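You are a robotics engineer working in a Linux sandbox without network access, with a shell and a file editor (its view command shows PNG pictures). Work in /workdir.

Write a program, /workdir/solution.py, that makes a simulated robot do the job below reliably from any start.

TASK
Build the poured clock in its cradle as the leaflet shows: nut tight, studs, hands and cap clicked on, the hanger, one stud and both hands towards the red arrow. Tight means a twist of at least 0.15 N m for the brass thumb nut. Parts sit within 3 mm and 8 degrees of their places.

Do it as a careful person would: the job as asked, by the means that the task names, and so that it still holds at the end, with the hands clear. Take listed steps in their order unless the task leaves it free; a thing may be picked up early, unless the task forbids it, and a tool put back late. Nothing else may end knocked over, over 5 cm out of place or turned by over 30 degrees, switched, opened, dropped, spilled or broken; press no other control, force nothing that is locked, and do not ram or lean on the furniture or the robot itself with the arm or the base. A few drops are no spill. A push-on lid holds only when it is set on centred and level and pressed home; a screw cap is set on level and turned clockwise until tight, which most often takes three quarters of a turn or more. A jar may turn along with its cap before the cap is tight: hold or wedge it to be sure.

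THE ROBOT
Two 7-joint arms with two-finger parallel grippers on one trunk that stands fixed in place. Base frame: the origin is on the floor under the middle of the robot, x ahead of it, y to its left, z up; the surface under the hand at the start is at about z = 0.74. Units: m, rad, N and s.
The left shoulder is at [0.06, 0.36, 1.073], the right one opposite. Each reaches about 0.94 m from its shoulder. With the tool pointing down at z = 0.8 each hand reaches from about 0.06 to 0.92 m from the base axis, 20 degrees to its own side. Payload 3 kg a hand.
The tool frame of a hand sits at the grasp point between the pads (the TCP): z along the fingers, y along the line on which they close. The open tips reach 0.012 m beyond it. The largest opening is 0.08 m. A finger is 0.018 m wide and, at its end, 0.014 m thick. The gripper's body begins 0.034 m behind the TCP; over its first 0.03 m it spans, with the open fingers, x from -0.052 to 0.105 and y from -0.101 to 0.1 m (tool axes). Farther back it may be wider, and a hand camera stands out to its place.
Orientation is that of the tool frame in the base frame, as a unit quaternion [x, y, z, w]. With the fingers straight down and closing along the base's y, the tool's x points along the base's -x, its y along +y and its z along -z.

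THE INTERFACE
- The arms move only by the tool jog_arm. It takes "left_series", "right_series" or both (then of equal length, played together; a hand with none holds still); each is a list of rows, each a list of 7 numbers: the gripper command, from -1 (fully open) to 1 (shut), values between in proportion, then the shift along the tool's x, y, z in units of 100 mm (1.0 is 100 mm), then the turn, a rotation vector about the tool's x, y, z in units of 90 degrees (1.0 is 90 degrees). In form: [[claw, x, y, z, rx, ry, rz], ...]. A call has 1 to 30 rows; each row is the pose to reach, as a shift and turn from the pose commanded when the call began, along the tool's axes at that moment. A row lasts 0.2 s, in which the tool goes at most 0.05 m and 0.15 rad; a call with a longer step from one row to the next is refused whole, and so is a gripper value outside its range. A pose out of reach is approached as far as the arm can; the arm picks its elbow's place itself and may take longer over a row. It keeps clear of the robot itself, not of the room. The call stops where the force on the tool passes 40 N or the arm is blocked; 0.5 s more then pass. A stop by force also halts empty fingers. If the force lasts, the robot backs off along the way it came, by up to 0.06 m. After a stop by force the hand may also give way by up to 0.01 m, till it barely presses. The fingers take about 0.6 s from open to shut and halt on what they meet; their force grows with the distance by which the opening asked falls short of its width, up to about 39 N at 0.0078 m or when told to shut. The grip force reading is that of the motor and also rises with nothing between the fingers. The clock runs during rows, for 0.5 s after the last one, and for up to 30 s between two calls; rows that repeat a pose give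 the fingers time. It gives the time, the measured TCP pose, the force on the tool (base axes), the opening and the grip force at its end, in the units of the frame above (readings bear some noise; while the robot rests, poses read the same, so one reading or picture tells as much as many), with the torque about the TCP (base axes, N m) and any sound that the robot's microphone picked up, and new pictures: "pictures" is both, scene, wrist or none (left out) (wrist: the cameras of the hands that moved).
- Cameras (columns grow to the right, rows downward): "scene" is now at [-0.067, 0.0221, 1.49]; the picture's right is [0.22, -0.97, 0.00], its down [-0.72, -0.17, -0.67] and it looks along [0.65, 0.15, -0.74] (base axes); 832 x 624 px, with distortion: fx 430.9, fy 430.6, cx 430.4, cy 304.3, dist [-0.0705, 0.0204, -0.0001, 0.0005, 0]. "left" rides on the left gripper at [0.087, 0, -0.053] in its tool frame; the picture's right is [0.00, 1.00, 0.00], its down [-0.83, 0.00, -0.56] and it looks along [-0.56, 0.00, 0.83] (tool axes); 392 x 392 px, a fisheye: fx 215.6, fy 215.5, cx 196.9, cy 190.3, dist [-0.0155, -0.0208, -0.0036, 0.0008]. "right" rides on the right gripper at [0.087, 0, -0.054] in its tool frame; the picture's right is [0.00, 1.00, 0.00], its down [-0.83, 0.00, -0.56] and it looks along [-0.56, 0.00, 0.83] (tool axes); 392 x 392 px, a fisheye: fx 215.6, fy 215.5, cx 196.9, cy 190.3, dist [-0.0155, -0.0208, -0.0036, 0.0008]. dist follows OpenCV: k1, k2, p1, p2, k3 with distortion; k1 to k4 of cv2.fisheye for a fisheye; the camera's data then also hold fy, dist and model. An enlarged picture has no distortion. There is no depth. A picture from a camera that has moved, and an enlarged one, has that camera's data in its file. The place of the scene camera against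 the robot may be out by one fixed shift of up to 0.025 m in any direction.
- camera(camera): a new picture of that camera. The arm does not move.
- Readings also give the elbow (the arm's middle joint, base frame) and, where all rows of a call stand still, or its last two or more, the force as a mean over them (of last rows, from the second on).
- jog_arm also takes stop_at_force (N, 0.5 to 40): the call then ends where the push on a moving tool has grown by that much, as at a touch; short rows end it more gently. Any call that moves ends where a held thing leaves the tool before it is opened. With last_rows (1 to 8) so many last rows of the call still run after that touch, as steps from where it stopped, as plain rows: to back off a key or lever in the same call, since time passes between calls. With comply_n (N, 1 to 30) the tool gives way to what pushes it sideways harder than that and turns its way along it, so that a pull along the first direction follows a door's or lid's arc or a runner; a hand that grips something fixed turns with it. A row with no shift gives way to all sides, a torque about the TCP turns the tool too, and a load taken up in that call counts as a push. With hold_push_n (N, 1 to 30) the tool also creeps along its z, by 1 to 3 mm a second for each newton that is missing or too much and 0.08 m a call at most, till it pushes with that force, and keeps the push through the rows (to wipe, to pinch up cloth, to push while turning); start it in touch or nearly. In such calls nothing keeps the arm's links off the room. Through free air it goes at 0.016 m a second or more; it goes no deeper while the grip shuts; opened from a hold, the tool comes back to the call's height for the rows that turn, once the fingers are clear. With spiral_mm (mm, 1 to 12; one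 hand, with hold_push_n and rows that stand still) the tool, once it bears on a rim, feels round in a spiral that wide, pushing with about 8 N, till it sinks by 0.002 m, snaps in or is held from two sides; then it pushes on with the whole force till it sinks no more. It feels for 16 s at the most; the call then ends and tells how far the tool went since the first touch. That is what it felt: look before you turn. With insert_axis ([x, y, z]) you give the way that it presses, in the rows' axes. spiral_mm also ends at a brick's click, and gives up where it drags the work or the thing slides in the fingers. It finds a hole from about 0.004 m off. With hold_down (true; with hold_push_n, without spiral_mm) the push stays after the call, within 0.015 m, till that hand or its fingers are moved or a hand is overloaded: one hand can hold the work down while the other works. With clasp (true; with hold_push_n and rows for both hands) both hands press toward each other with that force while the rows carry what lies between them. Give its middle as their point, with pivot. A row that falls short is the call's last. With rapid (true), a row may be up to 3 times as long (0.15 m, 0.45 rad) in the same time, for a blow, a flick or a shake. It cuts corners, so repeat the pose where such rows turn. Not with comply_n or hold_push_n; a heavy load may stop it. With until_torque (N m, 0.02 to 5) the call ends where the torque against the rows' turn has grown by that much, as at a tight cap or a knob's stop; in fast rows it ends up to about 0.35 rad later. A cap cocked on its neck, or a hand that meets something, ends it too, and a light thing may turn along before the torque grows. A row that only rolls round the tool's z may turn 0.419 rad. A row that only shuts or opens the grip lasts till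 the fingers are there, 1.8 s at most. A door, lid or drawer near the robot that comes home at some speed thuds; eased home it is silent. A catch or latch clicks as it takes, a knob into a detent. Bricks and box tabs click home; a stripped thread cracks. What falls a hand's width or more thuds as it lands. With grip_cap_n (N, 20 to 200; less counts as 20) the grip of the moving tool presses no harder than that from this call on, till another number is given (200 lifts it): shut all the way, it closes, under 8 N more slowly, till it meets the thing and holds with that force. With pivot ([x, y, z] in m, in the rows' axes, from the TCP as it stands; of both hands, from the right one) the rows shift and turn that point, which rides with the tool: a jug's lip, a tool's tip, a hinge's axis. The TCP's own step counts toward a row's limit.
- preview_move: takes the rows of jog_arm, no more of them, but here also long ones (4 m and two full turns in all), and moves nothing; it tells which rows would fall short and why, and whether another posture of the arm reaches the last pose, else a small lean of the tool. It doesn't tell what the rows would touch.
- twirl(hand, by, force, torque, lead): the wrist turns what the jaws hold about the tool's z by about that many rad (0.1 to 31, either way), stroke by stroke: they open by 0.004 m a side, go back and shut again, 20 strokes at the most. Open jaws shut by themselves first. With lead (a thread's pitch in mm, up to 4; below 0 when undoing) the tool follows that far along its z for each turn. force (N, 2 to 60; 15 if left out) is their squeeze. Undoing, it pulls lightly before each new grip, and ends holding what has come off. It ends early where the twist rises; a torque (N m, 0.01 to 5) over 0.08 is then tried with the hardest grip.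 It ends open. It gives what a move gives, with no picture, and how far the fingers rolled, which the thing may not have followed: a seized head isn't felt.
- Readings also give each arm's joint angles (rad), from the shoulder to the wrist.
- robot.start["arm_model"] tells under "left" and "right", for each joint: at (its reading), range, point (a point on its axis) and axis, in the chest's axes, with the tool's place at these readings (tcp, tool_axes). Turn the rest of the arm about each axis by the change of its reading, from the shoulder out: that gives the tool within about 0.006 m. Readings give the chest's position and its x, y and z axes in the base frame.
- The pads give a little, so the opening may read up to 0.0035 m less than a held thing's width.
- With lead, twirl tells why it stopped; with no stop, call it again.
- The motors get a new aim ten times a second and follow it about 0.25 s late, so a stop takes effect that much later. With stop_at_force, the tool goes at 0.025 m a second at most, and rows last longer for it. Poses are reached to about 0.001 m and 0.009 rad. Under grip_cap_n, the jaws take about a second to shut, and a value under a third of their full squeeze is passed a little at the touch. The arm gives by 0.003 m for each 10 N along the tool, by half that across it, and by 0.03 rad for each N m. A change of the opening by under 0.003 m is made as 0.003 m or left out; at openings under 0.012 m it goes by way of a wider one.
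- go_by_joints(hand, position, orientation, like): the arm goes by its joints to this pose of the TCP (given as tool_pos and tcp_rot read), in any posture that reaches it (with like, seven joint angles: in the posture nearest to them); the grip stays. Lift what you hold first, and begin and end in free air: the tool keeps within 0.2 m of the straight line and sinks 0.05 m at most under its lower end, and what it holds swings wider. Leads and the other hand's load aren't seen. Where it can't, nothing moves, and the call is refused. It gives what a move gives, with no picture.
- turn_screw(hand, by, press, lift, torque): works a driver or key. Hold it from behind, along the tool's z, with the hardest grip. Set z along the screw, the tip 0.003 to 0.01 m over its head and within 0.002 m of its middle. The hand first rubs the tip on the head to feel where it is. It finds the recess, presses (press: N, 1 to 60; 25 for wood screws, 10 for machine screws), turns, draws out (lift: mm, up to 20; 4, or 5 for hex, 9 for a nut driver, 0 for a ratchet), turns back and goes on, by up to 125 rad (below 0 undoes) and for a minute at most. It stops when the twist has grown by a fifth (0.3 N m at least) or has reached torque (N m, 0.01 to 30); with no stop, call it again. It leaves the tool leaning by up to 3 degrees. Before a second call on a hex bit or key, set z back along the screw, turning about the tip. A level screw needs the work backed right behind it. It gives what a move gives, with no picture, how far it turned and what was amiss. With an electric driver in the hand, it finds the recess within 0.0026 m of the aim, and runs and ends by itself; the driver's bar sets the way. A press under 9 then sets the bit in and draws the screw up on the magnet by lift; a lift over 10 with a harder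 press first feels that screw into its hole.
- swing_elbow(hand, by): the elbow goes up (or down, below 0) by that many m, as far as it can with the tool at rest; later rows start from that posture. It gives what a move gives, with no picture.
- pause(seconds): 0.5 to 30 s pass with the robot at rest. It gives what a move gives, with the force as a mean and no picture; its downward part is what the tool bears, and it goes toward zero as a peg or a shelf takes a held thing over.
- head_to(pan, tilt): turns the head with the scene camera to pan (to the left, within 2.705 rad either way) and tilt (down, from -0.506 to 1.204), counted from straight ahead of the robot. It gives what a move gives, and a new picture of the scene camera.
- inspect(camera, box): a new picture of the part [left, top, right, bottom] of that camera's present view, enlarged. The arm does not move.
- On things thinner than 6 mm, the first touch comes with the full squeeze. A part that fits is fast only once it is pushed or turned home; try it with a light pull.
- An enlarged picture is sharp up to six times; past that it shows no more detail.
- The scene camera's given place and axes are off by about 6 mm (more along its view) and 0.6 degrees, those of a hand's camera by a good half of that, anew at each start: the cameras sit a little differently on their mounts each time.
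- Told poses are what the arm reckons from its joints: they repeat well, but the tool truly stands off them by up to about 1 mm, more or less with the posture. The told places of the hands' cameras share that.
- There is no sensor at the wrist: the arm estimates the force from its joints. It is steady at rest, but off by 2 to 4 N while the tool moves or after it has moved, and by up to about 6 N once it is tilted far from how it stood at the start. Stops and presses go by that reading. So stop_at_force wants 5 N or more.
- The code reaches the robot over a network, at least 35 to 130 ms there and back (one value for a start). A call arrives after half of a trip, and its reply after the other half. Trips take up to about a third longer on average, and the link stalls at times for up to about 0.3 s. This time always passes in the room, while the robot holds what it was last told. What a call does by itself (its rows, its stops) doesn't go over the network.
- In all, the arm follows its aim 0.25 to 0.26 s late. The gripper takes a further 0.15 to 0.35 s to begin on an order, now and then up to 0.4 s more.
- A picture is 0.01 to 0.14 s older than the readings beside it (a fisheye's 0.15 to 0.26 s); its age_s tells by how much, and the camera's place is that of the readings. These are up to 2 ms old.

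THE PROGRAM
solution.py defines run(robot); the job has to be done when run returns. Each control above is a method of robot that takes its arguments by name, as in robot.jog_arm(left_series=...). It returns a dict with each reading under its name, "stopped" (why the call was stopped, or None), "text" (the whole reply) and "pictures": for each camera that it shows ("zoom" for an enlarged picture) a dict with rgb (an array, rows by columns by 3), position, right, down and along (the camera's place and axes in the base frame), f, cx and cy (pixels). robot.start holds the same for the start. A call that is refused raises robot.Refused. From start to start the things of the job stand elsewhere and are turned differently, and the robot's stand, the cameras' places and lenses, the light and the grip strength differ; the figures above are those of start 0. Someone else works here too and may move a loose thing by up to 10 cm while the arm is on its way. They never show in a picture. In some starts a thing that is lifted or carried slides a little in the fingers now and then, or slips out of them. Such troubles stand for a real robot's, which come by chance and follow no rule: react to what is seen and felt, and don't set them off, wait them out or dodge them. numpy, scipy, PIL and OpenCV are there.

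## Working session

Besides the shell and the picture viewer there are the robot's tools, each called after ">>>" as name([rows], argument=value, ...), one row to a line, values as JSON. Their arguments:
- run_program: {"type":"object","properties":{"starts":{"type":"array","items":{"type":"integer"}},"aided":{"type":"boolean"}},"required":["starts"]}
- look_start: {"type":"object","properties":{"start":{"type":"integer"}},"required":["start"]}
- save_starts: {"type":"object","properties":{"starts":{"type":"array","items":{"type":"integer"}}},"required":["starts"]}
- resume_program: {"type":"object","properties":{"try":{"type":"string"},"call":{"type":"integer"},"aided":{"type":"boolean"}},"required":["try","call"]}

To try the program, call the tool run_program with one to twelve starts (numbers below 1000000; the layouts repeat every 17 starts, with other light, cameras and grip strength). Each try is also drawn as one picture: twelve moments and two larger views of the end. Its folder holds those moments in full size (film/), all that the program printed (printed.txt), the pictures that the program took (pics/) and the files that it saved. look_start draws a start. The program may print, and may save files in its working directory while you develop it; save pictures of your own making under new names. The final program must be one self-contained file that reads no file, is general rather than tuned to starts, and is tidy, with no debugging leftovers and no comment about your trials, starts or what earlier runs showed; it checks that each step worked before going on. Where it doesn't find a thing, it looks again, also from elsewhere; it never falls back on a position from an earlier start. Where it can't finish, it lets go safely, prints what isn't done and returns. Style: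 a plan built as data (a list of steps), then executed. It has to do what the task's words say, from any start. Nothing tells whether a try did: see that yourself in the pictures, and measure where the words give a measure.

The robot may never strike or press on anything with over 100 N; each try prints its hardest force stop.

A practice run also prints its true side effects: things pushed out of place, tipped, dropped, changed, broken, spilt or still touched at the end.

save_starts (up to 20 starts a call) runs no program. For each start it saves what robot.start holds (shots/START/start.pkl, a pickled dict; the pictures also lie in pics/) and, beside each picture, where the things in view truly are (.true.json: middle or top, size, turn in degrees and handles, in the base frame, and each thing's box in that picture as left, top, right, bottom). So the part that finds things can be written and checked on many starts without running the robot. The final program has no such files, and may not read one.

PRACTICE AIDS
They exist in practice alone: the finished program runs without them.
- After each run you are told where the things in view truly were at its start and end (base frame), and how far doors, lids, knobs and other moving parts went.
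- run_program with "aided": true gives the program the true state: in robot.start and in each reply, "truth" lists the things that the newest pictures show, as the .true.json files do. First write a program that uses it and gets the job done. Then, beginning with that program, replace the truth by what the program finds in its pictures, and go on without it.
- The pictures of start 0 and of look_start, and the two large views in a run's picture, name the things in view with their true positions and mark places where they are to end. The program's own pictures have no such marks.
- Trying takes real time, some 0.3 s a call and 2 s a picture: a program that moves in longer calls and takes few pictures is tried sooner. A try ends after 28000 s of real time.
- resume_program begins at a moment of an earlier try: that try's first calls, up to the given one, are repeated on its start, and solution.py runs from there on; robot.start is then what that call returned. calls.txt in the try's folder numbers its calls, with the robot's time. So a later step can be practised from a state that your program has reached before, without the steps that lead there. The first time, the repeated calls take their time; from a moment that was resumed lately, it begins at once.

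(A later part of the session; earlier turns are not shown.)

```bash
cd /workdir; cat src/g_job.py
```

```text
# ---------------------------------------------------------------- the job

POST_TOP, FACE_TOP, PIN_TIP = 46 * MM, 52 * MM, 77 * MM
ALL_LEANS = np.arange(-180, 180, 5) * DEG
RIM_HEADINGS = (np.array(sorted(range(-50, 51, 5), key=abs)) - 70) * DEG  # of the left fingers at the face's rim
LAYINGS = [(18, 25, 25), (21, 27, 13)]  # the face's slope, its height (mm), and how far askew of the posts it may be
CREEP = 0.6 * DEG  # the face turns about this far while the nut is tightened
ATTEMPTS = 7

Step = namedtuple("Step", "text action seats")


class Seat:
    """A part's place in the clock, from sizes in mm above the table.

    Until it is fastened the part rests proud of it. It comes down by the lead from where it first meets the shaft
    or the hole, and stays higher by the miss if it is not in line. The camera aims by the landmark.
    """

    def __init__(self, kind, height, proud, lead, miss, landmark, radius=0.0, hour=0):
        self.kind, self.part = kind, PARTS[kind]
        self.pose = flat((0, 0, 0), -hour * 30 * DEG) @ Pose([radius * MM, 0, height * MM])
        self.proud, self.lead, self.miss = MM * np.array([proud, lead, miss])
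        self.landmark = placed(landmark, Pose(-height * MM * UP))


def near_misses(twists=(0,)):
    """Small shifts and turns with which to feel for a hole, the likeliest first."""
    grid = sorted(product(range(-4, 5), range(-2, 3), twists), key=lambda miss: norm(np.multiply(miss, (1, 1.4, 1.3))))
    return [flat((1.1 * MM * x, 1.1 * MM * y, 0), 0.7 * DEG * twist) for x, y, twist in grid[:31 * len(twists)]]


def nearly(part, rests):
    """Poses from which a part that is let go drops into one of these."""
    return [pose @ Pose(part.middle, turn(y=tip * DEG) @ turn(z=half)) @ Pose(-part.middle) + 2 * MM * UP
            for pose, tip, half in product(rests, (0, 15, -15), (0, np.pi))]


def rim_grasp(arm, contact, heading, slope, opening):
    """A tool whose fingers point along the heading and down the slope, the lower pad's rear edge at the contact."""
    side = np.sign(arm.shoulder[1])
    rot = turn(z=heading + side * 90 * DEG) @ turn(x=side * (slope - 90 * DEG)) @ DOWN
    return Pose(contact + rot @ [0, -side * opening / 2, 6 * MM], rot)


def lever_path(arm, underside, heading):
    """Tool poses and openings that slide under the rim of the face, lever it up, and then lift it pinched."""
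    ahead, pivot = level(heading), underside + 55 * MM * level(heading)

    def at(lift, slope, opening):
        return rim_grasp(arm, pivot + 0.13 * (np.sin(lift) * UP - np.cos(lift) * ahead), heading, slope, opening)

    under = [(at(0, 39 * DEG, WIDEST) + (-3 * MM * UP - back * ahead), WIDEST) for back in np.linspace(0.04, 0, 11)]
    lever = [(at(8 * DEG * share, (39 + 2 * share) * DEG, opening), opening)
             for share, opening in np.linspace((0, WIDEST), (1, 0.021), 13)]
    pinched = [(at(lift, slope, (6 * MM + 18 * MM * np.sin(slope - lift)) / np.cos(slope - lift)), 0.0)
               for lift, slope in np.linspace((8, 41), (23, 23), 13)[1:] * DEG]
    return under, lever, pinched


def pinch(arm):
    """How the face sits in a tool that has levered it up."""
    return Pose([0, 0, 69 * MM], turn(x=np.sign(arm.shoulder[1]) * 90 * DEG)) @ Pose(-PARTS["face"].middle)


def laying_path(arm, start, underside):
    """Tool poses and openings that let the face down from the pinch onto its support, and draw back."""
    heading, first_slope = bearing(start.rot[:, 2]), np.arcsin(-start.rot[2, 2])
    first = start([0, np.sign(arm.shoulder[1]) * 3 * MM, -6 * MM])
    last = np.r_[first[:2], underside - 4 * MM] - 4 * MM * level(heading)
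    path = []
    for share in np.linspace(0, 1, 21)[1:]:
        opening, slope = min(WIDEST, 0.008 + 0.094 * share), first_slope + 20 * DEG * max(0, share - 0.4) / 0.6
        tool = rim_grasp(arm, first + (last - first) * share, heading, slope, opening)
        path.append((tool + max(0, start(BODY)[:, 2].min() - tool(BODY)[:, 2].min()) * UP, opening))
    return path + [(path[-1][0] + -back * level(heading), WIDEST) for back in np.linspace(0, 0.04, 9)[1:]]


class Observer:
    """What is known of the bench and the clock, and the ways of finding it out."""

    def __init__(self, robot):
        self.rig = Rig(robot)
        self.arms = self.rig.arms
        self.head = self.clock = self.stand = None  # the stand is where the face was taken from
        self.perches = {}  # where each clock hand was first measured
        self.terrain = Terrain(np.full(BENCH.shape[:2], TABLE + PIN_TIP))
        self.skew = 0.0  # the turn of the face against the arrow
        self.fitted, self.tried = [], []  # the seats that are done, and where parts were sought in vain
        self.attempt = 0

    def get_ready(self):
        for arm in self.arms:
            arm.park(self.terrain, WIDEST)
            arm.calibrate()
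        self.head = Head(self.rig)
        self.survey_bench()

    def park(self, keep=None):
        for arm in self.arms:
            if arm is not keep and not arm.is_parked:
                arm.park(self.terrain)

    def has(self, kind):
        return any(seat.kind == kind for seat in self.fitted)

    def target(self, seat):
        return self.clock @ flat((0, 0, 0), self.skew if seat.kind == "stud" else 0) @ seat.pose

    # ------------------------------------------------------------ from afar

    def survey_bench(self):
        """Looks over the bench with the arms out of the way, and measures the cradle anew if it has moved."""
        for _ in range(4):
            self.park()
            self.head.refresh()
            self.map_bench()
            kind = "face" if self.has("face") else "cradle"
            seen = self.head.survey.things[kind][:1]
            if self.clock and seen and self.is_where_it_was(kind, seen[0]):
                return
            self.measure_clock(kind, seen)
        raise Trouble("the cradle does not stay in one place")

    def is_where_it_was(self, kind, seen):
        middle, known = PARTS[kind].middle, self.clock + (POST_TOP * UP if kind == "face" else 0)
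        turned = kind == "cradle" and abs(wrap(seen.yaw - known.yaw)) > 5 * DEG
        return off_ray(self.head.camera.at, seen(middle), known(middle)) < 5 * MM and not turned

    def measure_clock(self, kind, seen):
        """Measures the cradle, which is found by the face once that covers it."""
        rough = (seen or self.search_bench(kind))[0]
        if kind == "cradle":
            self.clock = None
            found = self.measure(kind, rough, 20)
        else:
            shape, rough = BASE + placed(PARTS["face"].shape, Pose(POST_TOP * UP)), flat([*rough.at[:2], TABLE])
            views = self.examine(rough(drum(150, 18)), 20)
            found = likeliest(views, shape, [guess(pose, (10, 10, 2), (0.1, 0.1, 5)) for pose in spun(rough)])
            if found.support < 0.6:
                raise Trouble("the cradle is not to be made out")
        self.clock = flat(found.pose.at, found.pose.yaw)
        if seen:
            self.head.learn(kind, seen[0], self.clock + (POST_TOP * UP if kind == "face" else 0))

    def loose(self, survey, kind):
        """The things of a kind that a survey shows apart from the clock: strays on the face first, then the nearest."""
        if sum(seat.kind == kind for seat in self.fitted) == (len(STUD_HOLES) if kind == "stud" else 1):
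            return []
        things = survey.things[kind] + (survey.things["nut"] if kind == "stud" and self.has("nut") else [])
        taken = [self.clock(PARTS["cradle"].middle)] if self.clock and kind == "cap" else []
        if kind in ("stud", "nut"):
            taken = [self.target(seat)([0, 0, 30 * MM if seat.kind == "movement" else 4 * MM]) for seat in self.fitted]
        things = [pose for pose in things
                  if all(off_ray(survey.eye, pose(PARTS[kind].middle), point) > 16 * MM for point in taken)]
        return sorted(things, key=lambda pose: (pose.at[2] < TABLE + POST_TOP, norm(pose.at[:2])))

    def map_bench(self, without=None):
        """Makes the terrain from the survey and the clock, leaving out the thing that is about to be taken."""
        survey, solids = self.head.survey, []
        for kind, part in PARTS.items():
            things = self.loose(survey, kind)
            if kind == "cradle" and self.clock:
                things, solids = [self.clock], [self.clock(solid) for solid in NEST]
            if without and without[0] == kind:
                things = [pose for pose in things if off_ray(survey.eye, pose.at, without[1].at) > part.size + 4 * MM]
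            things += [self.target(seat) for seat in self.fitted if seat.kind == kind]
            solids += [pose(solid) for pose in things for _, solid in part.shape]
        solids += [self.stand(drum(52, 0))] if self.stand else []
        solids += [perch(solid) for perch in self.perches.values() for solid in PERCH if perch not in (without or ())]
        self.terrain = Terrain(survey.ground, solids)

    # ------------------------------------------------------------ from close by

    def stations(self, arm, point, height):
        """Two poses from which the hand's camera has a point in view, from other sides at each attempt."""
        azimuth = bearing(point - arm.shoulder)
        heading = azimuth + (0, 50, -50)[self.attempt % 3] * DEG
        poses = []
        for offset in np.array([(0.06, -0.03, height + 0.03), (0, 0.03, height)]):
            for back, rise in sorted(product(np.arange(0, 0.3, 0.01), (0, 0.02, 0.04, 0.07)), key=sum):
                place = flat(point, heading)(offset) + rise * UP + back * (0.15 * UP - level(azimuth))
                lean = np.clip(4 * (back - offset[0]), 0, 20 * DEG)
                pose = Pose(place, turn(*level(azimuth - 90 * DEG) * lean) @ attitude(heading))
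                if arm.stretch(pose) < FULL_STRETCH - 0.01 and arm.clear(pose, self.terrain):
                    break
            poses.append(pose)
        return poses

    def nearest_arm(self, point):
        return min((arm for arm in self.arms if not arm.load), key=lambda arm: norm(point - arm.shoulder))

    def examine(self, points, margin, arm=None):
        """Two views of these points by a hand's camera."""
        middle = (points.min(0) + points.max(0)) / 2
        arm = arm or self.nearest_arm(middle)
        self.park(keep=arm)
        views = []
        for pose in self.stations(arm, middle, 0.04 + 0.35 * np.ptp(points, axis=0).max()):
            arm.travel(pose, self.terrain, WIDEST)
            views.append(arm.look(points, margin))
        return views

    def measure(self, kind, rough, doubt, arm=None):
        views = self.examine(rough(points_of(PARTS[kind].shape)), 2.2 * doubt + 4, arm)
        found = identify(kind, views, rough, doubt)
        if found.support < 0.6:
            raise Trouble(f"the {kind} is not where it was seen")
        return found

    def search_bench(self, kind):
        """Looks for a kind of thing with the hands' cameras, from places all over the bench."""
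        for distance, side in product((0.55, 0.72), (-0.2, 0.2, -0.45, 0.45)):
            spot = np.array([distance, side, TABLE])
            arm = self.nearest_arm(spot)
            self.park(keep=arm)
            above = Pose(spot + 0.2 * UP, attitude(bearing(spot - arm.shoulder)))
            arm.travel(arm.drawn_in(above), self.terrain, WIDEST)
            things = self.loose(Survey([arm.look(spot[None], 250)]), kind)
            if things:
                return things
        raise Trouble(f"no {kind} is to be found")

    def failures_at(self, pose):
        return sum(norm(pose.at - spot) < 15 * MM for spot in self.tried)

    def find(self, kind):
        """Measures a loose thing of this kind and takes it off the terrain."""
        self.survey_bench()
        seen = self.loose(self.head.survey, kind)
        rough = min(seen or self.search_bench(kind), key=self.failures_at)
        doubt = 10 if self.failures_at(rough) else 7
        self.tried.append(rough.at)
        found = self.measure(kind, rough, doubt)
        if seen:
            self.head.learn(kind, rough, found.pose)
        if kind.endswith("hand") and norm(found.pose.at - self.perches.get(kind, found.pose).at) < 6 * MM:
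            self.perches[kind] = found.pose
        self.map_bench(without=(kind, found.pose))
        return found

    def sight(self, arm, hover, shape, estimate, opening=None):
        """Locates a thing under a tool pose, first with the hand turned aside, and ends in that pose.

        A camera tells best what is to its left and right, so the thing's height is left open in each view.
        For a view that fails, there is one from another side.
        """
        pivot, way = Pose(estimate.pose.at), (-1) ** self.attempt * DEG
        turned = [pivot @ flat(12 * MM * UP, yaw * way) @ pivot.inverse @ hover for yaw in (80, -80, 55, -55, 30, -30)]
        crowding = crowding_costs(self.terrain, turned, finger_points(0, opening or arm.reading("grip_width")))
        aside = (pose for pose, cost in zip(turned, crowding) if cost + arm.strain(pose) < 3 and arm.reaches(pose))
        from_above = hover.rot[2, 0] > np.sin(40 * DEG)
        stations = [*islice(aside, 0 if from_above else 1), hover]
        wanted = len(stations)
        for pose in chain(stations, islice(aside, 2)):
            arm.travel(pose, self.terrain, opening)
            seen = self.spot(arm, shape, widened(estimate, (0.1, 0.1, 0.8)))
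            estimate, wanted = seen or estimate, wanted - bool(seen)
            if not wanted:
                if pose is not hover:
                    arm.travel(hover, self.terrain, opening)
                return estimate.pose
        return None

    def spot(self, arm, shape, estimate):
        """Improves an estimate, and that of the held part, from where the hand is. None if the view does not tell."""
        held = placed(PARTS[arm.load].shape, arm.pose @ arm.hold) if arm.load else []
        view = arm.look(points_of(held + placed(shape, estimate.pose)), 8)
        if arm.load:
            self.check_load(arm)
            if view.is_dazzled(PARTS[arm.load].shape, arm.pose @ arm.hold) or not self.see_load(arm, view):
                return None
            view.blank([arm.pose(solid) for solid in arm.carried()])
        seen = observe(view, shape, estimate)
        return seen if seen.support > 0.45 and not view.is_dazzled(shape, estimate.pose) else None

    def check_load(self, arm):
        if not arm.grips(arm.load):
            raise Trouble(f"the {arm.load} is not properly between the fingers")

    def see_load(self, arm, view):
        """Sees how the held part sits between the fingers, and tells whether that could be made out."""
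        part = PARTS[arm.load]
        view.camera, camera = arm.lens, view.camera
        sight_line = arm.hold.inverse(arm.lens.at) - part.middle
        end_on = abs(sight_line[2]) > 0.9 * norm(sight_line)  # then the outline does not tell the tilt
< truncated lines 289-541 >
...he face

    def is_passable(self, arm, path):
        tools = [tool for tool, _ in path[::3]]
        room = min(self.terrain.clearance(tool(BODY), 5) for tool in tools)
        return room > -2 * MM and all(map(arm.reaches, tools[::3]))

    def lift_face(self, arm, face):
        """Levers the face off its stand and pinches its rim."""
        for heading in np.sign(arm.shoulder[1]) * RIM_HEADINGS:
            under, lever, pinched = lever_path(arm, face.at, heading)
            if self.is_passable(arm, under + lever + pinched):
                break
        else:
            raise Trouble("there is no way to lift the face")
        self.stand = flat(face.at, heading)
        self.park(keep=arm)
        arm.travel(under[0][0], Terrain(self.terrain.heights, [face(points_of(PARTS["face"].shape))]), WIDEST)
        seen = observe(self.head.look(face(drum(110, 0))), PARTS["face"].shape, guess(face, (3, 3, 0.1), 0.1))
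        if seen.support < 0.4 or norm(seen.pose.at - face.at) > 4 * MM:
            raise Trouble("the face has moved")
        arm.follow(*zip(*under), stop_at_force=8)
        arm.follow(*zip(*lever), touching=True)
        arm.grip(0, touching=True)
        arm.follow(*zip(*pinched), touching=True)
        arm.load, arm.hold = "face", pinch(arm)
        arm.move(arm.aim + 0.05 * UP, step=0.01)
        self.check_load(arm)

    def release_over(self, arm, support):
        """Where to loosen the pinch over a support: the place of the face's middle, with the tool's orientation."""
        for (slope, height, askew), heading in product(LAYINGS, np.sign(arm.shoulder[1]) * RIM_HEADINGS):
            release = Pose(support.at + height * MM * UP, rim_grasp(arm, support.at, heading, slope * DEG, 0).rot)
            tool = release @ Pose(-pinch(arm)(PARTS["face"].middle))
            if (abs(wrap(heading - support.yaw, 90 * DEG)) < askew * DEG
                    and self.is_passable(arm, laying_path(arm, tool, support.at[2]))):
                return release
        raise Trouble("there is no way to lay the face down")

    def hold_face(self, arm, release):
        """Brings the face to this release pose, as the head camera sees it."""
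        part = PARTS["face"]
        arm.travel(release @ Pose(-arm.hold(part.middle)), self.terrain)
        for _ in range(2):
            self.check_load(arm)
            held, doubt = arm.pose @ arm.hold, np.kron(np.eye(2), arm.pose.rot)
            first = Estimate(held, doubt @ guess(None, (4, 0.3, 4), (2, 0.5, 2)).cov @ doubt.T, 0)
            seen = observe(self.head.look(held(drum(110, 0))), part.shape, first)
            if seen.support < 0.4:
                raise Trouble("the face has shifted in the fingers")
            arm.hold = arm.pose.inverse @ seen.pose
            arm.move(release @ Pose(-arm.hold(part.middle)), step=0.01)

    def lay_face(self, arm, release, support):
        """Lowers the face to the release pose, feeling for the shaft, and lets it down from there."""
        for miss in near_misses()[:15]:
            goal = release @ Pose(-arm.hold(PARTS["face"].middle)) + 2 * miss.at
            arm.move(goal + 17 * MM * UP, step=0.01)
            if arm.lower(goal, slow=17 * MM) < 3 * MM:
                break
            arm.rise(5 * MM)
        else:
            raise Trouble("the face does not go over the shaft")
        arm.load = None
        arm.follow(*zip(*laying_path(arm, goal, support.at[2])), touching=True)
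        arm.move(arm.aim + (0.08 * UP - 0.02 * level(bearing(goal.rot[:, 2]))), step=0.02)

    # ------------------------------------------------------------ getting out of trouble

    def set_aside(self, arm):
        """Puts down what a hand holds, in the rest that is easiest, or else askew so that it drops flat."""
        if arm.load == "face":
            release = self.release_over(arm, self.stand)
            with suppress(Trouble):
                self.hold_face(arm, release + 0.02 * UP)
            self.lay_face(arm, release, self.stand)
            return
        upright, lying = self.stopovers(PARTS[arm.load])
        tools = [goal @ arm.hold.inverse for goal in upright + lying * PARTS[arm.load].rolls]
        tools += [goal @ Pose(TIP * UP, DOWN @ turn(x=30 * DEG)) for goal in upright]
        tool = min(tools, key=lambda tool: posture_cost(arm, tool))
        arm.travel(tool + 0.05 * UP, self.terrain)
        arm.lower(tool + -MM * UP, slow=0.05)
        self.let_go(arm)

    def recover(self, for_good=False):
        """Takes the hands out of the way. A held part gets a second chance and is then put down."""
        for arm in self.arms:
            if arm.load and arm.reading("grip_width") > MM:
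                arm.rise(0.03)
                self.setbacks += 1
                if for_good or self.setbacks > 1 or arm.load == "face" or not arm.grips(arm.load):
                    self.set_aside(arm)
            elif arm.load or not arm.is_parked:
                self.let_go(arm)
        self.park()


class Job(Handler):
    """The actions that the plan is made of. Each checks its result and raises Trouble if that is wrong."""

    def carry_out(self, step):
        """Tells whether a step could be done, in several attempts if need be."""
        self.begun, self.jammed, self.rig.snapped = None, False, False
        for attempt in range(ATTEMPTS):
            self.attempt = attempt
            try:
                if attempt:
                    self.recover()
                step.action(self, *(seat for seat in step.seats if seat not in self.fitted))
            except TROUBLES as trouble:
                print(f"{step.text}: {trouble}")
            else:
                self.fitted += [self.begun] if self.begun else []
                return True
        return False

    def finish(self):
        """Leaves both hands empty and clear of the bench."""
        for _ in range(3):
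            with suppress(*TROUBLES):
                self.recover(for_good=True)
                return

    # ------------------------------------------------------------ movement and face

    def fit_movement(self, seat):
        """Sets the movement into the nest. Its shaft is the middle of the clock from then on."""
        arm, _ = self.seat_part(seat)
        if arm.load:
            self.let_go(arm)
        found = self.measure(seat.kind, self.target(seat), 3, arm)
        if not self.is_seated(seat, found.pose, self.target(seat)) or found.pose.tilt > 2.5 * DEG:
            raise Trouble("the movement is not down in the nest with its hanger to the arrow")
        self.clock = flat([*found.pose.at[:2], self.clock.at[2]], self.clock.yaw)

    def fit_face(self, seat):
        """Carries the face from its stand onto the posts, turned as it comes."""
        if not self.begun:
            face = self.find("face").pose
            arm, self.stand = self.nearest_arm(face.at), flat(face.at)
            self.map_bench(without=("face", face))
            release = self.release_over(arm, self.target(seat))
            self.lift_face(arm, self.stand)
            self.hold_face(arm, release + 0.02 * UP)
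            self.check_cradle(arm)
            self.lay_face(arm, release, self.target(seat))
            self.begun = seat
        self.map_bench()
        found = self.measure("face", self.target(seat), 3)
        if not self.is_seated(seat, found.pose, self.target(seat)) or found.pose.tilt > 2 * DEG:
            raise Trouble("the face does not lie flat round the shaft")

    def align_face(self, arm):
        """Turns the loose face with both fingertips until a stud hole is towards the arrow."""
        for tolerance in np.linspace(0.8, 2.3, 6) * DEG:
            face = self.read_skew(arm)
            if abs(self.skew + CREEP) < tolerance:
                return
            swing = -1.05 * (self.skew + CREEP)
            touch = Pose(face.at + (6 * MM + TIP) * UP, attitude(bearing(face.at - arm.shoulder) - swing / 2))
            arm.travel(touch + 0.025 * UP, self.terrain, 0.07)
            arm.lower(touch + -3 * MM * UP, slow=7 * MM)
            start = arm.pose + -1.5 * MM * UP
            arm.follow([start] + arm.line(start, Pose(start.at, turn(z=swing) @ start.rot), 8 * MM), touching=True)
            arm.rise(0.03)
        raise Trouble("the face does not turn")

    # ------------------------------------------------------------ the nut

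    def screw(self, arm, torques, way=1):
        """Gives the nut a turn, clockwise or back, for each of the torques. Returns what stopped it, if anything.

        A stop counts when the next turn, if there is one, ends at once too.
        """
        if arm.load:
            middle, arm.load = arm.pose(arm.hold.at), None
            arm.grip(PARTS["nut"].width + GAP)
        else:
            middle = self.locate_nut(arm).pose.at
            tool = Pose(middle + (TIP + 0.025) * UP, attitude(bearing(middle - arm.shoulder)))
            arm.travel(tool, self.terrain, PARTS["nut"].width + GAP)
        stops = 0
        for torque in torques:
            place = Pose([*middle[:2], self.clock.at[2] + FACE_TOP + TIP + 2 * MM], attitude(arm.aim.yaw + np.pi))
            if arm.lower(place) > 2 * MM:
                raise Trouble("something is in the way at the nut")
            grip = {"force": 60, "torque": torque} if torque else {"force": 20 if way > 0 else 60}
            reply = self.rig.call("twirl", hand=arm.side, by=way * 6.3, lead=way * 0.75, **grip)
            arm.take_measured()
            arm.opening = arm.reading("grip_width")
            stops = stops + 1 if reply["stopped"] and (not stops or reply["fingers rolled"] < 1) else 0
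            if stops == 2:
                break
        self.let_go(arm)
        return reply["stopped"] if stops == min(2, len(torques)) else ""

    def fit_nut(self, seat):
        """Runs the nut most of the way down, sets the face straight, and tightens the nut."""
        arm, _ = self.seat_part(seat)
        if arm.load:
            self.screw(arm, [None] * 4)
        else:
            self.screw(arm, [None], way=-1)
        self.align_face(arm)
        if "twist" not in self.screw(arm, [0.25] * 7 + [0.2] * 3):
            self.jammed = "come off" in self.screw(arm, [None], way=-1)
            raise Trouble("the nut does not take the thread this way up" if self.jammed else "the nut is not tight")
        if self.locate_nut(arm).pose.at[2] > self.target(seat).at[2] + 2 * MM:
            raise Trouble("the nut is not down on the face")
        self.read_skew(arm)
        if abs(self.skew) > (2.7 + 0.5 * self.attempt) * DEG:
            raise Trouble("the face has turned away from the arrow")

    # ------------------------------------------------------------ studs, hands and cap

    def pressing_poses(self, seat, target):
        """Tool poses that put a fingertip on a part, and the opening for them.

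        The clock would tip under a push on a stud alone, so the other finger bears on the face beyond the shaft.
        """
        top = target.at + (seat.proud + seat.part.height) * UP
        if seat.kind != "stud":
            return [tips_on(*choice) for choice in product(spun(Pose(top)), TIP_LEANS)], 0.01 * (seat.kind != "cap")
        frame = flat(top, target.yaw) @ Pose(rot=turn(y=-3 * DEG))
        return [tips_on(frame @ Pose(rot=turn(z=side * 90 * DEG)), lean, -side * 47 * MM)
                for side, lean in product((1, -1), TIP_LEANS)], WIDEST

    def press(self, arm, touch, stride):
        """Pushes straight down, harder with each stride, until the part snaps or the arm's limit is reached.

        The wrist gives under the load. It is turned back each time, or the push would shift to the other finger.
        """
        rest_force = arm.force
        if arm.lower(touch + -3 * MM * UP, slow=7 * MM) > 6 * MM:
            raise Trouble("the part stands too high")
        push = arm.aim
        while not self.rig.snapped and push.at[2] > touch.at[2] - 0.045:
            shift = np.r_[0.12 * MM * (arm.force - rest_force)[:2], -stride]
            push = Pose(push.at + shift, touch.rot @ arm.pose.rot.T @ push.rot)
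            if arm.move(push, touching=True)["stopped"]:
                break
        arm.rise(0.03)

    def click_on(self, *seats):
        """Puts a part into one of the seats and presses it until it is heard to snap in."""
        arm, target = self.seat_part(*seats)
        if arm.load:
            self.let_go(arm)
        poses, opening = self.pressing_poses(self.begun, target)
        arm, touch = best_pose(self.arms, self.terrain, poses, finger_points(opening, opening) - [0, 0, 0.01])
        if not touch:
            raise Trouble(f"no finger gets onto the {self.begun.kind}")
        self.park(keep=arm)
        strides = [2.5 * MM, 6 * MM, 10 * MM]
        while True:
            arm.travel(touch + 0.03 * UP, self.terrain, max(opening, 0.03))
            seen = self.glance(arm, self.begun, target)
            if self.rig.snapped:
                return
            if not strides:
                self.jammed = True
                raise Trouble(f"the {self.begun.kind} does not click")
            arm.grip(opening)
            self.press(arm, touch + (seen.at - target.at) * [1, 1, 0], strides.pop(0))


def shaft_above(height):
    return [(cue, drum(radius, max(low, height), high)) for cue, radius, low, high
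            in (("brass", 3.95, 52, 60.7), (None, 2.6, 61, 67.5), ("brass", 1.4, 67.5, 76.8)) if high > height]


NUT_TOP = [("brass", drum(11.1, 61))]
YELLOW_ON = placed(PARTS["yellow hand"].shape, Pose(63.2 * MM * UP))
WHITE_ON = placed(PARTS["white hand"].shape, Pose(69 * MM * UP))
STUD_HOLES = [Seat("stud", 52, 1.3, 4.2, 4.2, [("hole", drum(2.5, 52))], HOLE_CIRCLE, hour) for hour in (12, 3, 6, 9)]

PLAN = [
    Step("look over the bench", Job.get_ready, []),
    Step("movement into the nest, hanger to the arrow", Job.fit_movement, [Seat("movement", 30, 0, 9, 6, POSTS)]),
    Step("face over the shaft", Job.fit_face, [Seat("face", 46, 0, 34, 0, [])]),
    Step("nut tight, a stud hole to the arrow", Job.fit_nut, [Seat("nut", 52, 5.2, 20, 4, shaft_above(52))]),
    *(Step(f"{nth} stud clicked in", Job.click_on, STUD_HOLES) for nth in ("first", "second", "third", "fourth")),
    Step("yellow hand clicked on, to the arrow", Job.click_on,
         [Seat("yellow hand", 63.2, 1.5, 12.5, 4, NUT_TOP + shaft_above(61))]),
    Step("white hand clicked on, to the arrow", Job.click_on,
         [Seat("white hand", 69, 1.5, 6.5, 6, NUT_TOP + YELLOW_ON + shaft_above(67.2))]),
    Step("cap clicked on", Job.click_on, [Seat("cap", 73, 1.5, 3.5, 2.6, WHITE_ON + shaft_above(73))]),
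]


def run(robot):
    """Carries out the plan, as far as that can be done."""
    job = Job(robot)
    for index, step in enumerate(PLAN):
        if not job.carry_out(step):
            print("Not done: " + "; ".join(step.text for step in PLAN[index:]))
            break
    else:
        print("The clock is built.")
    job.finish()
```

```bash
cd /workdir; sed -n 285,545p src/g_job.py
```

```text
        part = PARTS[arm.load]
        view.camera, camera = arm.lens, view.camera
        sight_line = arm.hold.inverse(arm.lens.at) - part.middle
        end_on = abs(sight_line[2]) > 0.9 * norm(sight_line)  # then the outline does not tell the tilt
        turns = np.array([0.3, 0.1 if end_on else 2.5, 2 if part.sides == 2 else 0.3])
        seen = observe(view, part.shape, guess(arm.hold, (0.1, 0.3, 1), turns))
        if seen.support < 0.6:
            slid = observe(view, part.shape, guess(arm.hold, (2, 0.3, 3), turns * [1, 3, 3]))
            seen = slid if slid.support > max(0.55, seen.support + 0.15) else seen
        view.camera, arm.hold = camera, seen.pose if seen.support > 0.35 else arm.hold
        return seen.support > 0.35

    # ------------------------------------------------------------ at the clock

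    def check_cradle(self, arm):
        view = self.head.look(self.clock(points_of(BASE)))
        view.blank([arm.pose(solid) for solid in arm.carried() + [BODY]])
        seen = observe(view, BASE, guess(self.clock, (3, 3, 0.1), (0.1, 0.1, 1)))
        if seen.support < 0.3 or norm(seen.pose.at - self.clock.at) > 5 * MM:
            raise Trouble("the cradle has moved")

    def read_skew(self, arm):
        """Measures the face on the cradle and how its stud holes stand to the arrow. Returns its pose."""
        face = self.clock + POST_TOP * UP
        views = self.examine(face(points_of(PARTS["face"].shape)), 8, arm)
        found = likeliest(views, PARTS["face"].shape, [guess(face, 2, 0.1)])
        if found.support < 0.6:
            raise Trouble("the face is not where it was")
        self.clock = flat(found.pose.at - POST_TOP * UP, self.clock.yaw)
        self.skew = wrap(hole_bearing(views, found.pose) - self.clock.yaw, 90 * DEG)
        return found.pose

    def locate_nut(self, arm=None):
        """Measures the nut on the shaft, by its top: its side mirrors the face."""
        shape = NUT_TOP + shaft_above(66)
        first = guess(self.clock + 2 * MM * UP, (2, 2, 2), 0.05)
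        found = likeliest(self.examine(first.pose(points_of(shape)), 12, arm), shape, [first])
        if found.support < 0.5:
            raise Trouble("the nut is not on the shaft")
        return found._replace(pose=found.pose + FACE_TOP * UP)

    def look_into(self, seat, arm=None):
        """Measures the part that is in a seat or close to it."""
        with suppress(Trouble):
            if seat.kind == "nut":
                return self.locate_nut(arm)
        return self.measure(seat.kind, self.target(seat) + seat.proud * UP, 7, arm)

    def is_seated(self, seat, pose, target):
        offset = target.inverse @ pose
        return (norm(offset.at[:2]) < 4.5 * MM and -4 * MM < offset.at[2] < seat.proud + 2 * MM
                and offset.tilt < 10 * DEG and (not seat.part.sides or abs(offset.yaw) < 5 * DEG))

    def glance(self, arm, seat, target):
        """Checks that a part is in its seat, from where the hand is if that will do, and returns its pose."""
        part = seat.part
        shape = [(None, solid) for _, solid in seat.landmark if solid[:, 2].max() > part.height + 2 * MM]
        turns = (3, 3, 5) if part.sides else (0.5, 0.5, 0.1)
        seen = self.spot(arm, part.shape + shape, guess(target + seat.proud / 2 * UP, (1.5, 1.5, 1), turns))
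        if not seen or not self.is_seated(seat, seen.pose, target):
            station = arm.aim
            seen = self.look_into(seat, arm)
            if not self.is_seated(seat, seen.pose, target):
                raise Trouble(f"the {seat.kind} is not in its place")
            arm.travel(station, self.terrain)
        return seen.pose


class Handler(Observer):
    """The ways of taking parts, of putting them into their seats, and of getting rid of them again."""

    def __init__(self, robot):
        super().__init__(robot)
        self.begun = None  # the seat whose part is on its way in
        self.jammed = False  # whether that part has to come out again
        self.setbacks = 0  # how often the held part has failed to go in

    # ------------------------------------------------------------ taking

    def free_spot(self):
        """A bare place on the table that both arms reach."""
        candidates = sorted(block(range(400, 520, 10), range(-200, 201, 20), [TABLE / MM]),
                            key=lambda spot: norm(spot[:2] - [0.46, 0]))
        for margin, spot in product((100, 60, 35), candidates):
            if self.terrain.clearance(spot[None], margin) > -MM:
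                return spot
        raise Trouble("there is no free place on the table")

    def stopovers(self, part):
        """The poses in which a part may be put down on the way: upright ones, and ones on its side."""
        spot = self.free_spot()
        upright = spun(Pose(spot - points_of(part.shape)[:, 2].min() * UP))
        lying = [pose @ Pose(rot=turn(y=90 * DEG) @ turn(z=half)) @ Pose(-part.middle)
                 for pose in spun(Pose(spot + part.width / 2 * UP)) for half in (0, np.pi)]
        return upright, lying

    def detours(self, part, start, goals):
        """Sets of poses on the table that take a part nearer to the goals, the most useful first."""
        upright, lying = self.stopovers(part)
        if start.tilt < 60 * DEG:
            yield upright
        if not part.rolls:
            yield nearly(part, upright)
            return
        onward = plan_route(self.arms, self.terrain, part, lying, goals, ALL_LEANS)
        if onward:
            yield nearly(part, [onward.pick @ onward.hold])
        yield [pose @ Pose(rot=start.rot) @ Pose(-part.middle) for pose in spun(Pose(upright[0](part.middle)))]

    def rests(self, seat):
        return alike(seat.part, self.target(seat) + seat.proud * UP)

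    def grounded(self, part, pose):
        """The pose set right against the terrain, if it is only a little off: clear of walls and on the ground."""
        points = points_of(part.shape)
        body = pose(points[points[:, 2] >= 0])
        for shift in sorted(block(range(-6, 7), range(-6, 7), [0]), key=norm):
            gap = self.terrain.clearance(body + shift, 0)
            if gap > -3 * MM:
                return pose + (shift - (gap if gap < 2 * MM else 0) * UP)
        return pose

    def take(self, seats, found):
        """Takes a part so that it can go into one of the seats, by way of the table if need be. Returns the arm."""
        kind, part = seats[0].kind, seats[0].part
        for _ in range(4):
            found = found or self.find(kind)
            start = self.grounded(part, found.pose)

            def first_route(choices, leans=ALL_LEANS):
                starts = alike(part, start)
                routes = (plan_route(self.arms, self.terrain, part, starts, goals, leans) for goals in choices)
                return next(filter(None, routes), None)

            if kind == "nut" and self.jammed:  # on edge, the side that faces the robot is next taken for its top
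                on_edge = [pose for pose in self.stopovers(part)[1] if pose.rot[0, 2] > 0.8]
                direct, route = None, first_route([nearly(part, on_edge)])
            else:
                direct = first_route(map(self.rests, seats), [0.0] if kind == "nut" else ALL_LEANS)
                route = direct or first_route(self.detours(part, start, sum(map(self.rests, seats), [])))
            if kind != "movement" and (not route or self.failures_at(start) > 2):
                self.shift_clear(kind, found, start)
            elif not route:
                raise Trouble(f"there is no way to take the {kind}")
            else:
                self.pick(kind, found, start, route)
                if direct:
                    return route.arm
                self.put_down(route.arm, route.place @ route.hold)
            found = None
        raise Trouble(f"the {kind} does not come within reach of its place")

    def shift_clear(self, kind, found, start):
        """Pinches an awkwardly lying part wherever the fingers fit, and lays it down where there is room."""
        body = start(points_of(PARTS[kind].shape))
        arm, tool, opening = plan_pinch(self.arms, self.terrain, body, max(0, self.failures_at(start) - 1))
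        self.close_on(arm, kind, found, start, tool + -0.7 * MM * UP, opening)
        if arm.reading("grip_width") < 0.4 * MM:
            raise Trouble(f"the fingers have missed the {kind}")
        arm.load, arm.hold, self.tried = kind, tool.inverse @ start, []
        arm.rise(0.03)
        self.set_aside(arm)

    def close_on(self, arm, kind, found, start, tool, opening):
        """Shuts the fingers on a part in a tool pose that is set right from close by. Returns that pose."""
        self.park(keep=arm)
        seen = self.sight(arm, tool + 0.025 * UP, PARTS[kind].shape, widened(found, 1.5), min(WIDEST, opening + GAP))
        if not seen:
            raise Trouble(f"the {kind} has moved")
        tool += seen.at - start.at
        arm.grip(opening)
        if arm.lower(tool) > 2 * MM:
            raise Trouble(f"something is in the way at the {kind}")
        arm.grip(0, touching=True)
        return tool

    def pick(self, kind, found, start, route):
        """Lifts a part with the grasp of a route."""
        arm = route.arm
        tool = self.close_on(arm, kind, found, start, route.pick, PARTS[kind].width + GAP)
        if not arm.grips(kind):
            raise Trouble(f"the fingers do not close on the {kind}")
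        place = arm.pose.inverse(tool(route.hold.at))
        arm.load, arm.hold = kind, Pose(place * [1, 0, 1], route.hold.rot)
        self.tried, self.setbacks, self.jammed, self.begun = [], 0, False, None
        arm.rise(0.03)
        self.check_load(arm)

    # ------------------------------------------------------------ placing

    def let_go(self, arm):
        arm.move(arm.aim, min(WIDEST, arm.reading("grip_width") + GAP), rest=3, touching=True)
        arm.load, across = None, arm.aim.rot[:, 1]
        along_pads = UP - across[2] * across
        arm.rise(0.03, along_pads / norm(along_pads))

    def put_down(self, arm, goal):
        arm.travel(goal @ arm.hold.inverse + 0.015 * UP, self.terrain)
        self.check_load(arm)
        if not self.see_load(arm, arm.look(arm.pose(np.vstack(arm.carried())), 8)):
            raise Trouble(f"the {arm.load} has shifted in the fingers")
        arm.lower(goal @ arm.hold.inverse)
        self.let_go(arm)

    def insert(self, arm, seats):
        """Puts the held part into the first of the seats that it gets to. Returns its final pose there.

        A doubtful depth is taken for good only after the part has gone no deeper all round.
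        """
        fingers = finger_points(seats[0].part.width, seats[0].part.width + GAP)
        for seat in seats:
            tools = [rest @ arm.hold.inverse + 2 * MM * UP for rest in self.rests(seat)]
            _, tool = best_pose([arm], self.terrain, tools, fingers)
            if tool:
                break
        else:
            raise Trouble(f"the {arm.load} cannot be put in as it is held")
        self.begun = seat
        frame, goal = self.target(seat), tool @ arm.hold + -2 * MM * UP
        hover = tool + ((seat.lead + 4 * MM) * UP - 22 * MM * tool.rot[:, 2] * [1, 1, 0])
        mark = self.sight(arm, hover, seat.landmark, guess(frame, (2.5, 2.5, 0.5), (0.1, 0.1, 1.5)))
        if not mark:
            raise Trouble(f"the {seat.kind} and its place are not seen where they were")
        mark = flat([*mark.at[:2], frame.at[2]], mark.yaw if seat.kind == "movement" else frame.yaw)
        tool = mark @ frame.inverse @ goal @ arm.hold.inverse
        misses = near_misses((0, 1, -1) if seat.kind == "movement" else (0,))
        for miss, too_high in [*product(misses[:9], [seat.miss / 6]), *product(misses, [seat.miss / 2])]:
            aimed = Pose(tool.at + turn(z=bearing(tool.rot[:, 1]) - 90 * DEG) @ miss.at, miss.rot @ tool.rot)
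            arm.move(aimed + (seat.lead + 2 * MM) * UP, step=4 * MM, stop_at_force=8)
            height = arm.lower(aimed + -1.5 * MM * UP, slow=seat.lead + 3.5 * MM) - 1.5 * MM
            if height < too_high:
                return mark
            if height > seat.lead + 3.5 * MM:
                raise Trouble(f"something is in the way at the place of the {seat.kind}")
            arm.rise(4 * MM)
            self.check_load(arm)
        raise Trouble(f"the {seat.kind} does not go into its place")

    def seat_part(self, *seats):
        """Sees to it that a part rests in a seat, the farthest one if it can. Returns the arm and the final pose."""
        seats = sorted(seats, key=lambda seat: -self.target(seat).at[0])
        arm, found = next((arm for arm in self.arms if arm.load), None), None
        if arm or self.begun:
            self.survey_bench()
        if self.begun and not arm:
            target = self.target(self.begun)
            with suppress(Trouble):
                found = self.look_into(self.begun)
            if self.rig.snapped or found and self.is_seated(self.begun, found.pose, target) and not self.jammed:
                place = found.pose.at if found else target.at
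                return self.nearest_arm(place), Pose([*place[:2], target.at[2]], target.rot)
            if found:
                self.map_bench(without=(self.begun.kind, found.pose))
        arm = arm or self.take(seats, found)
        return arm, self.insert(arm, seats)

    # ------------------------------------------------------------ carrying the face

    def is_passable(self, arm, path):
        tools = [tool for tool, _ in path[::3]]
        room = min(self.terrain.clearance(tool(BODY), 5) for tool in tools)
```

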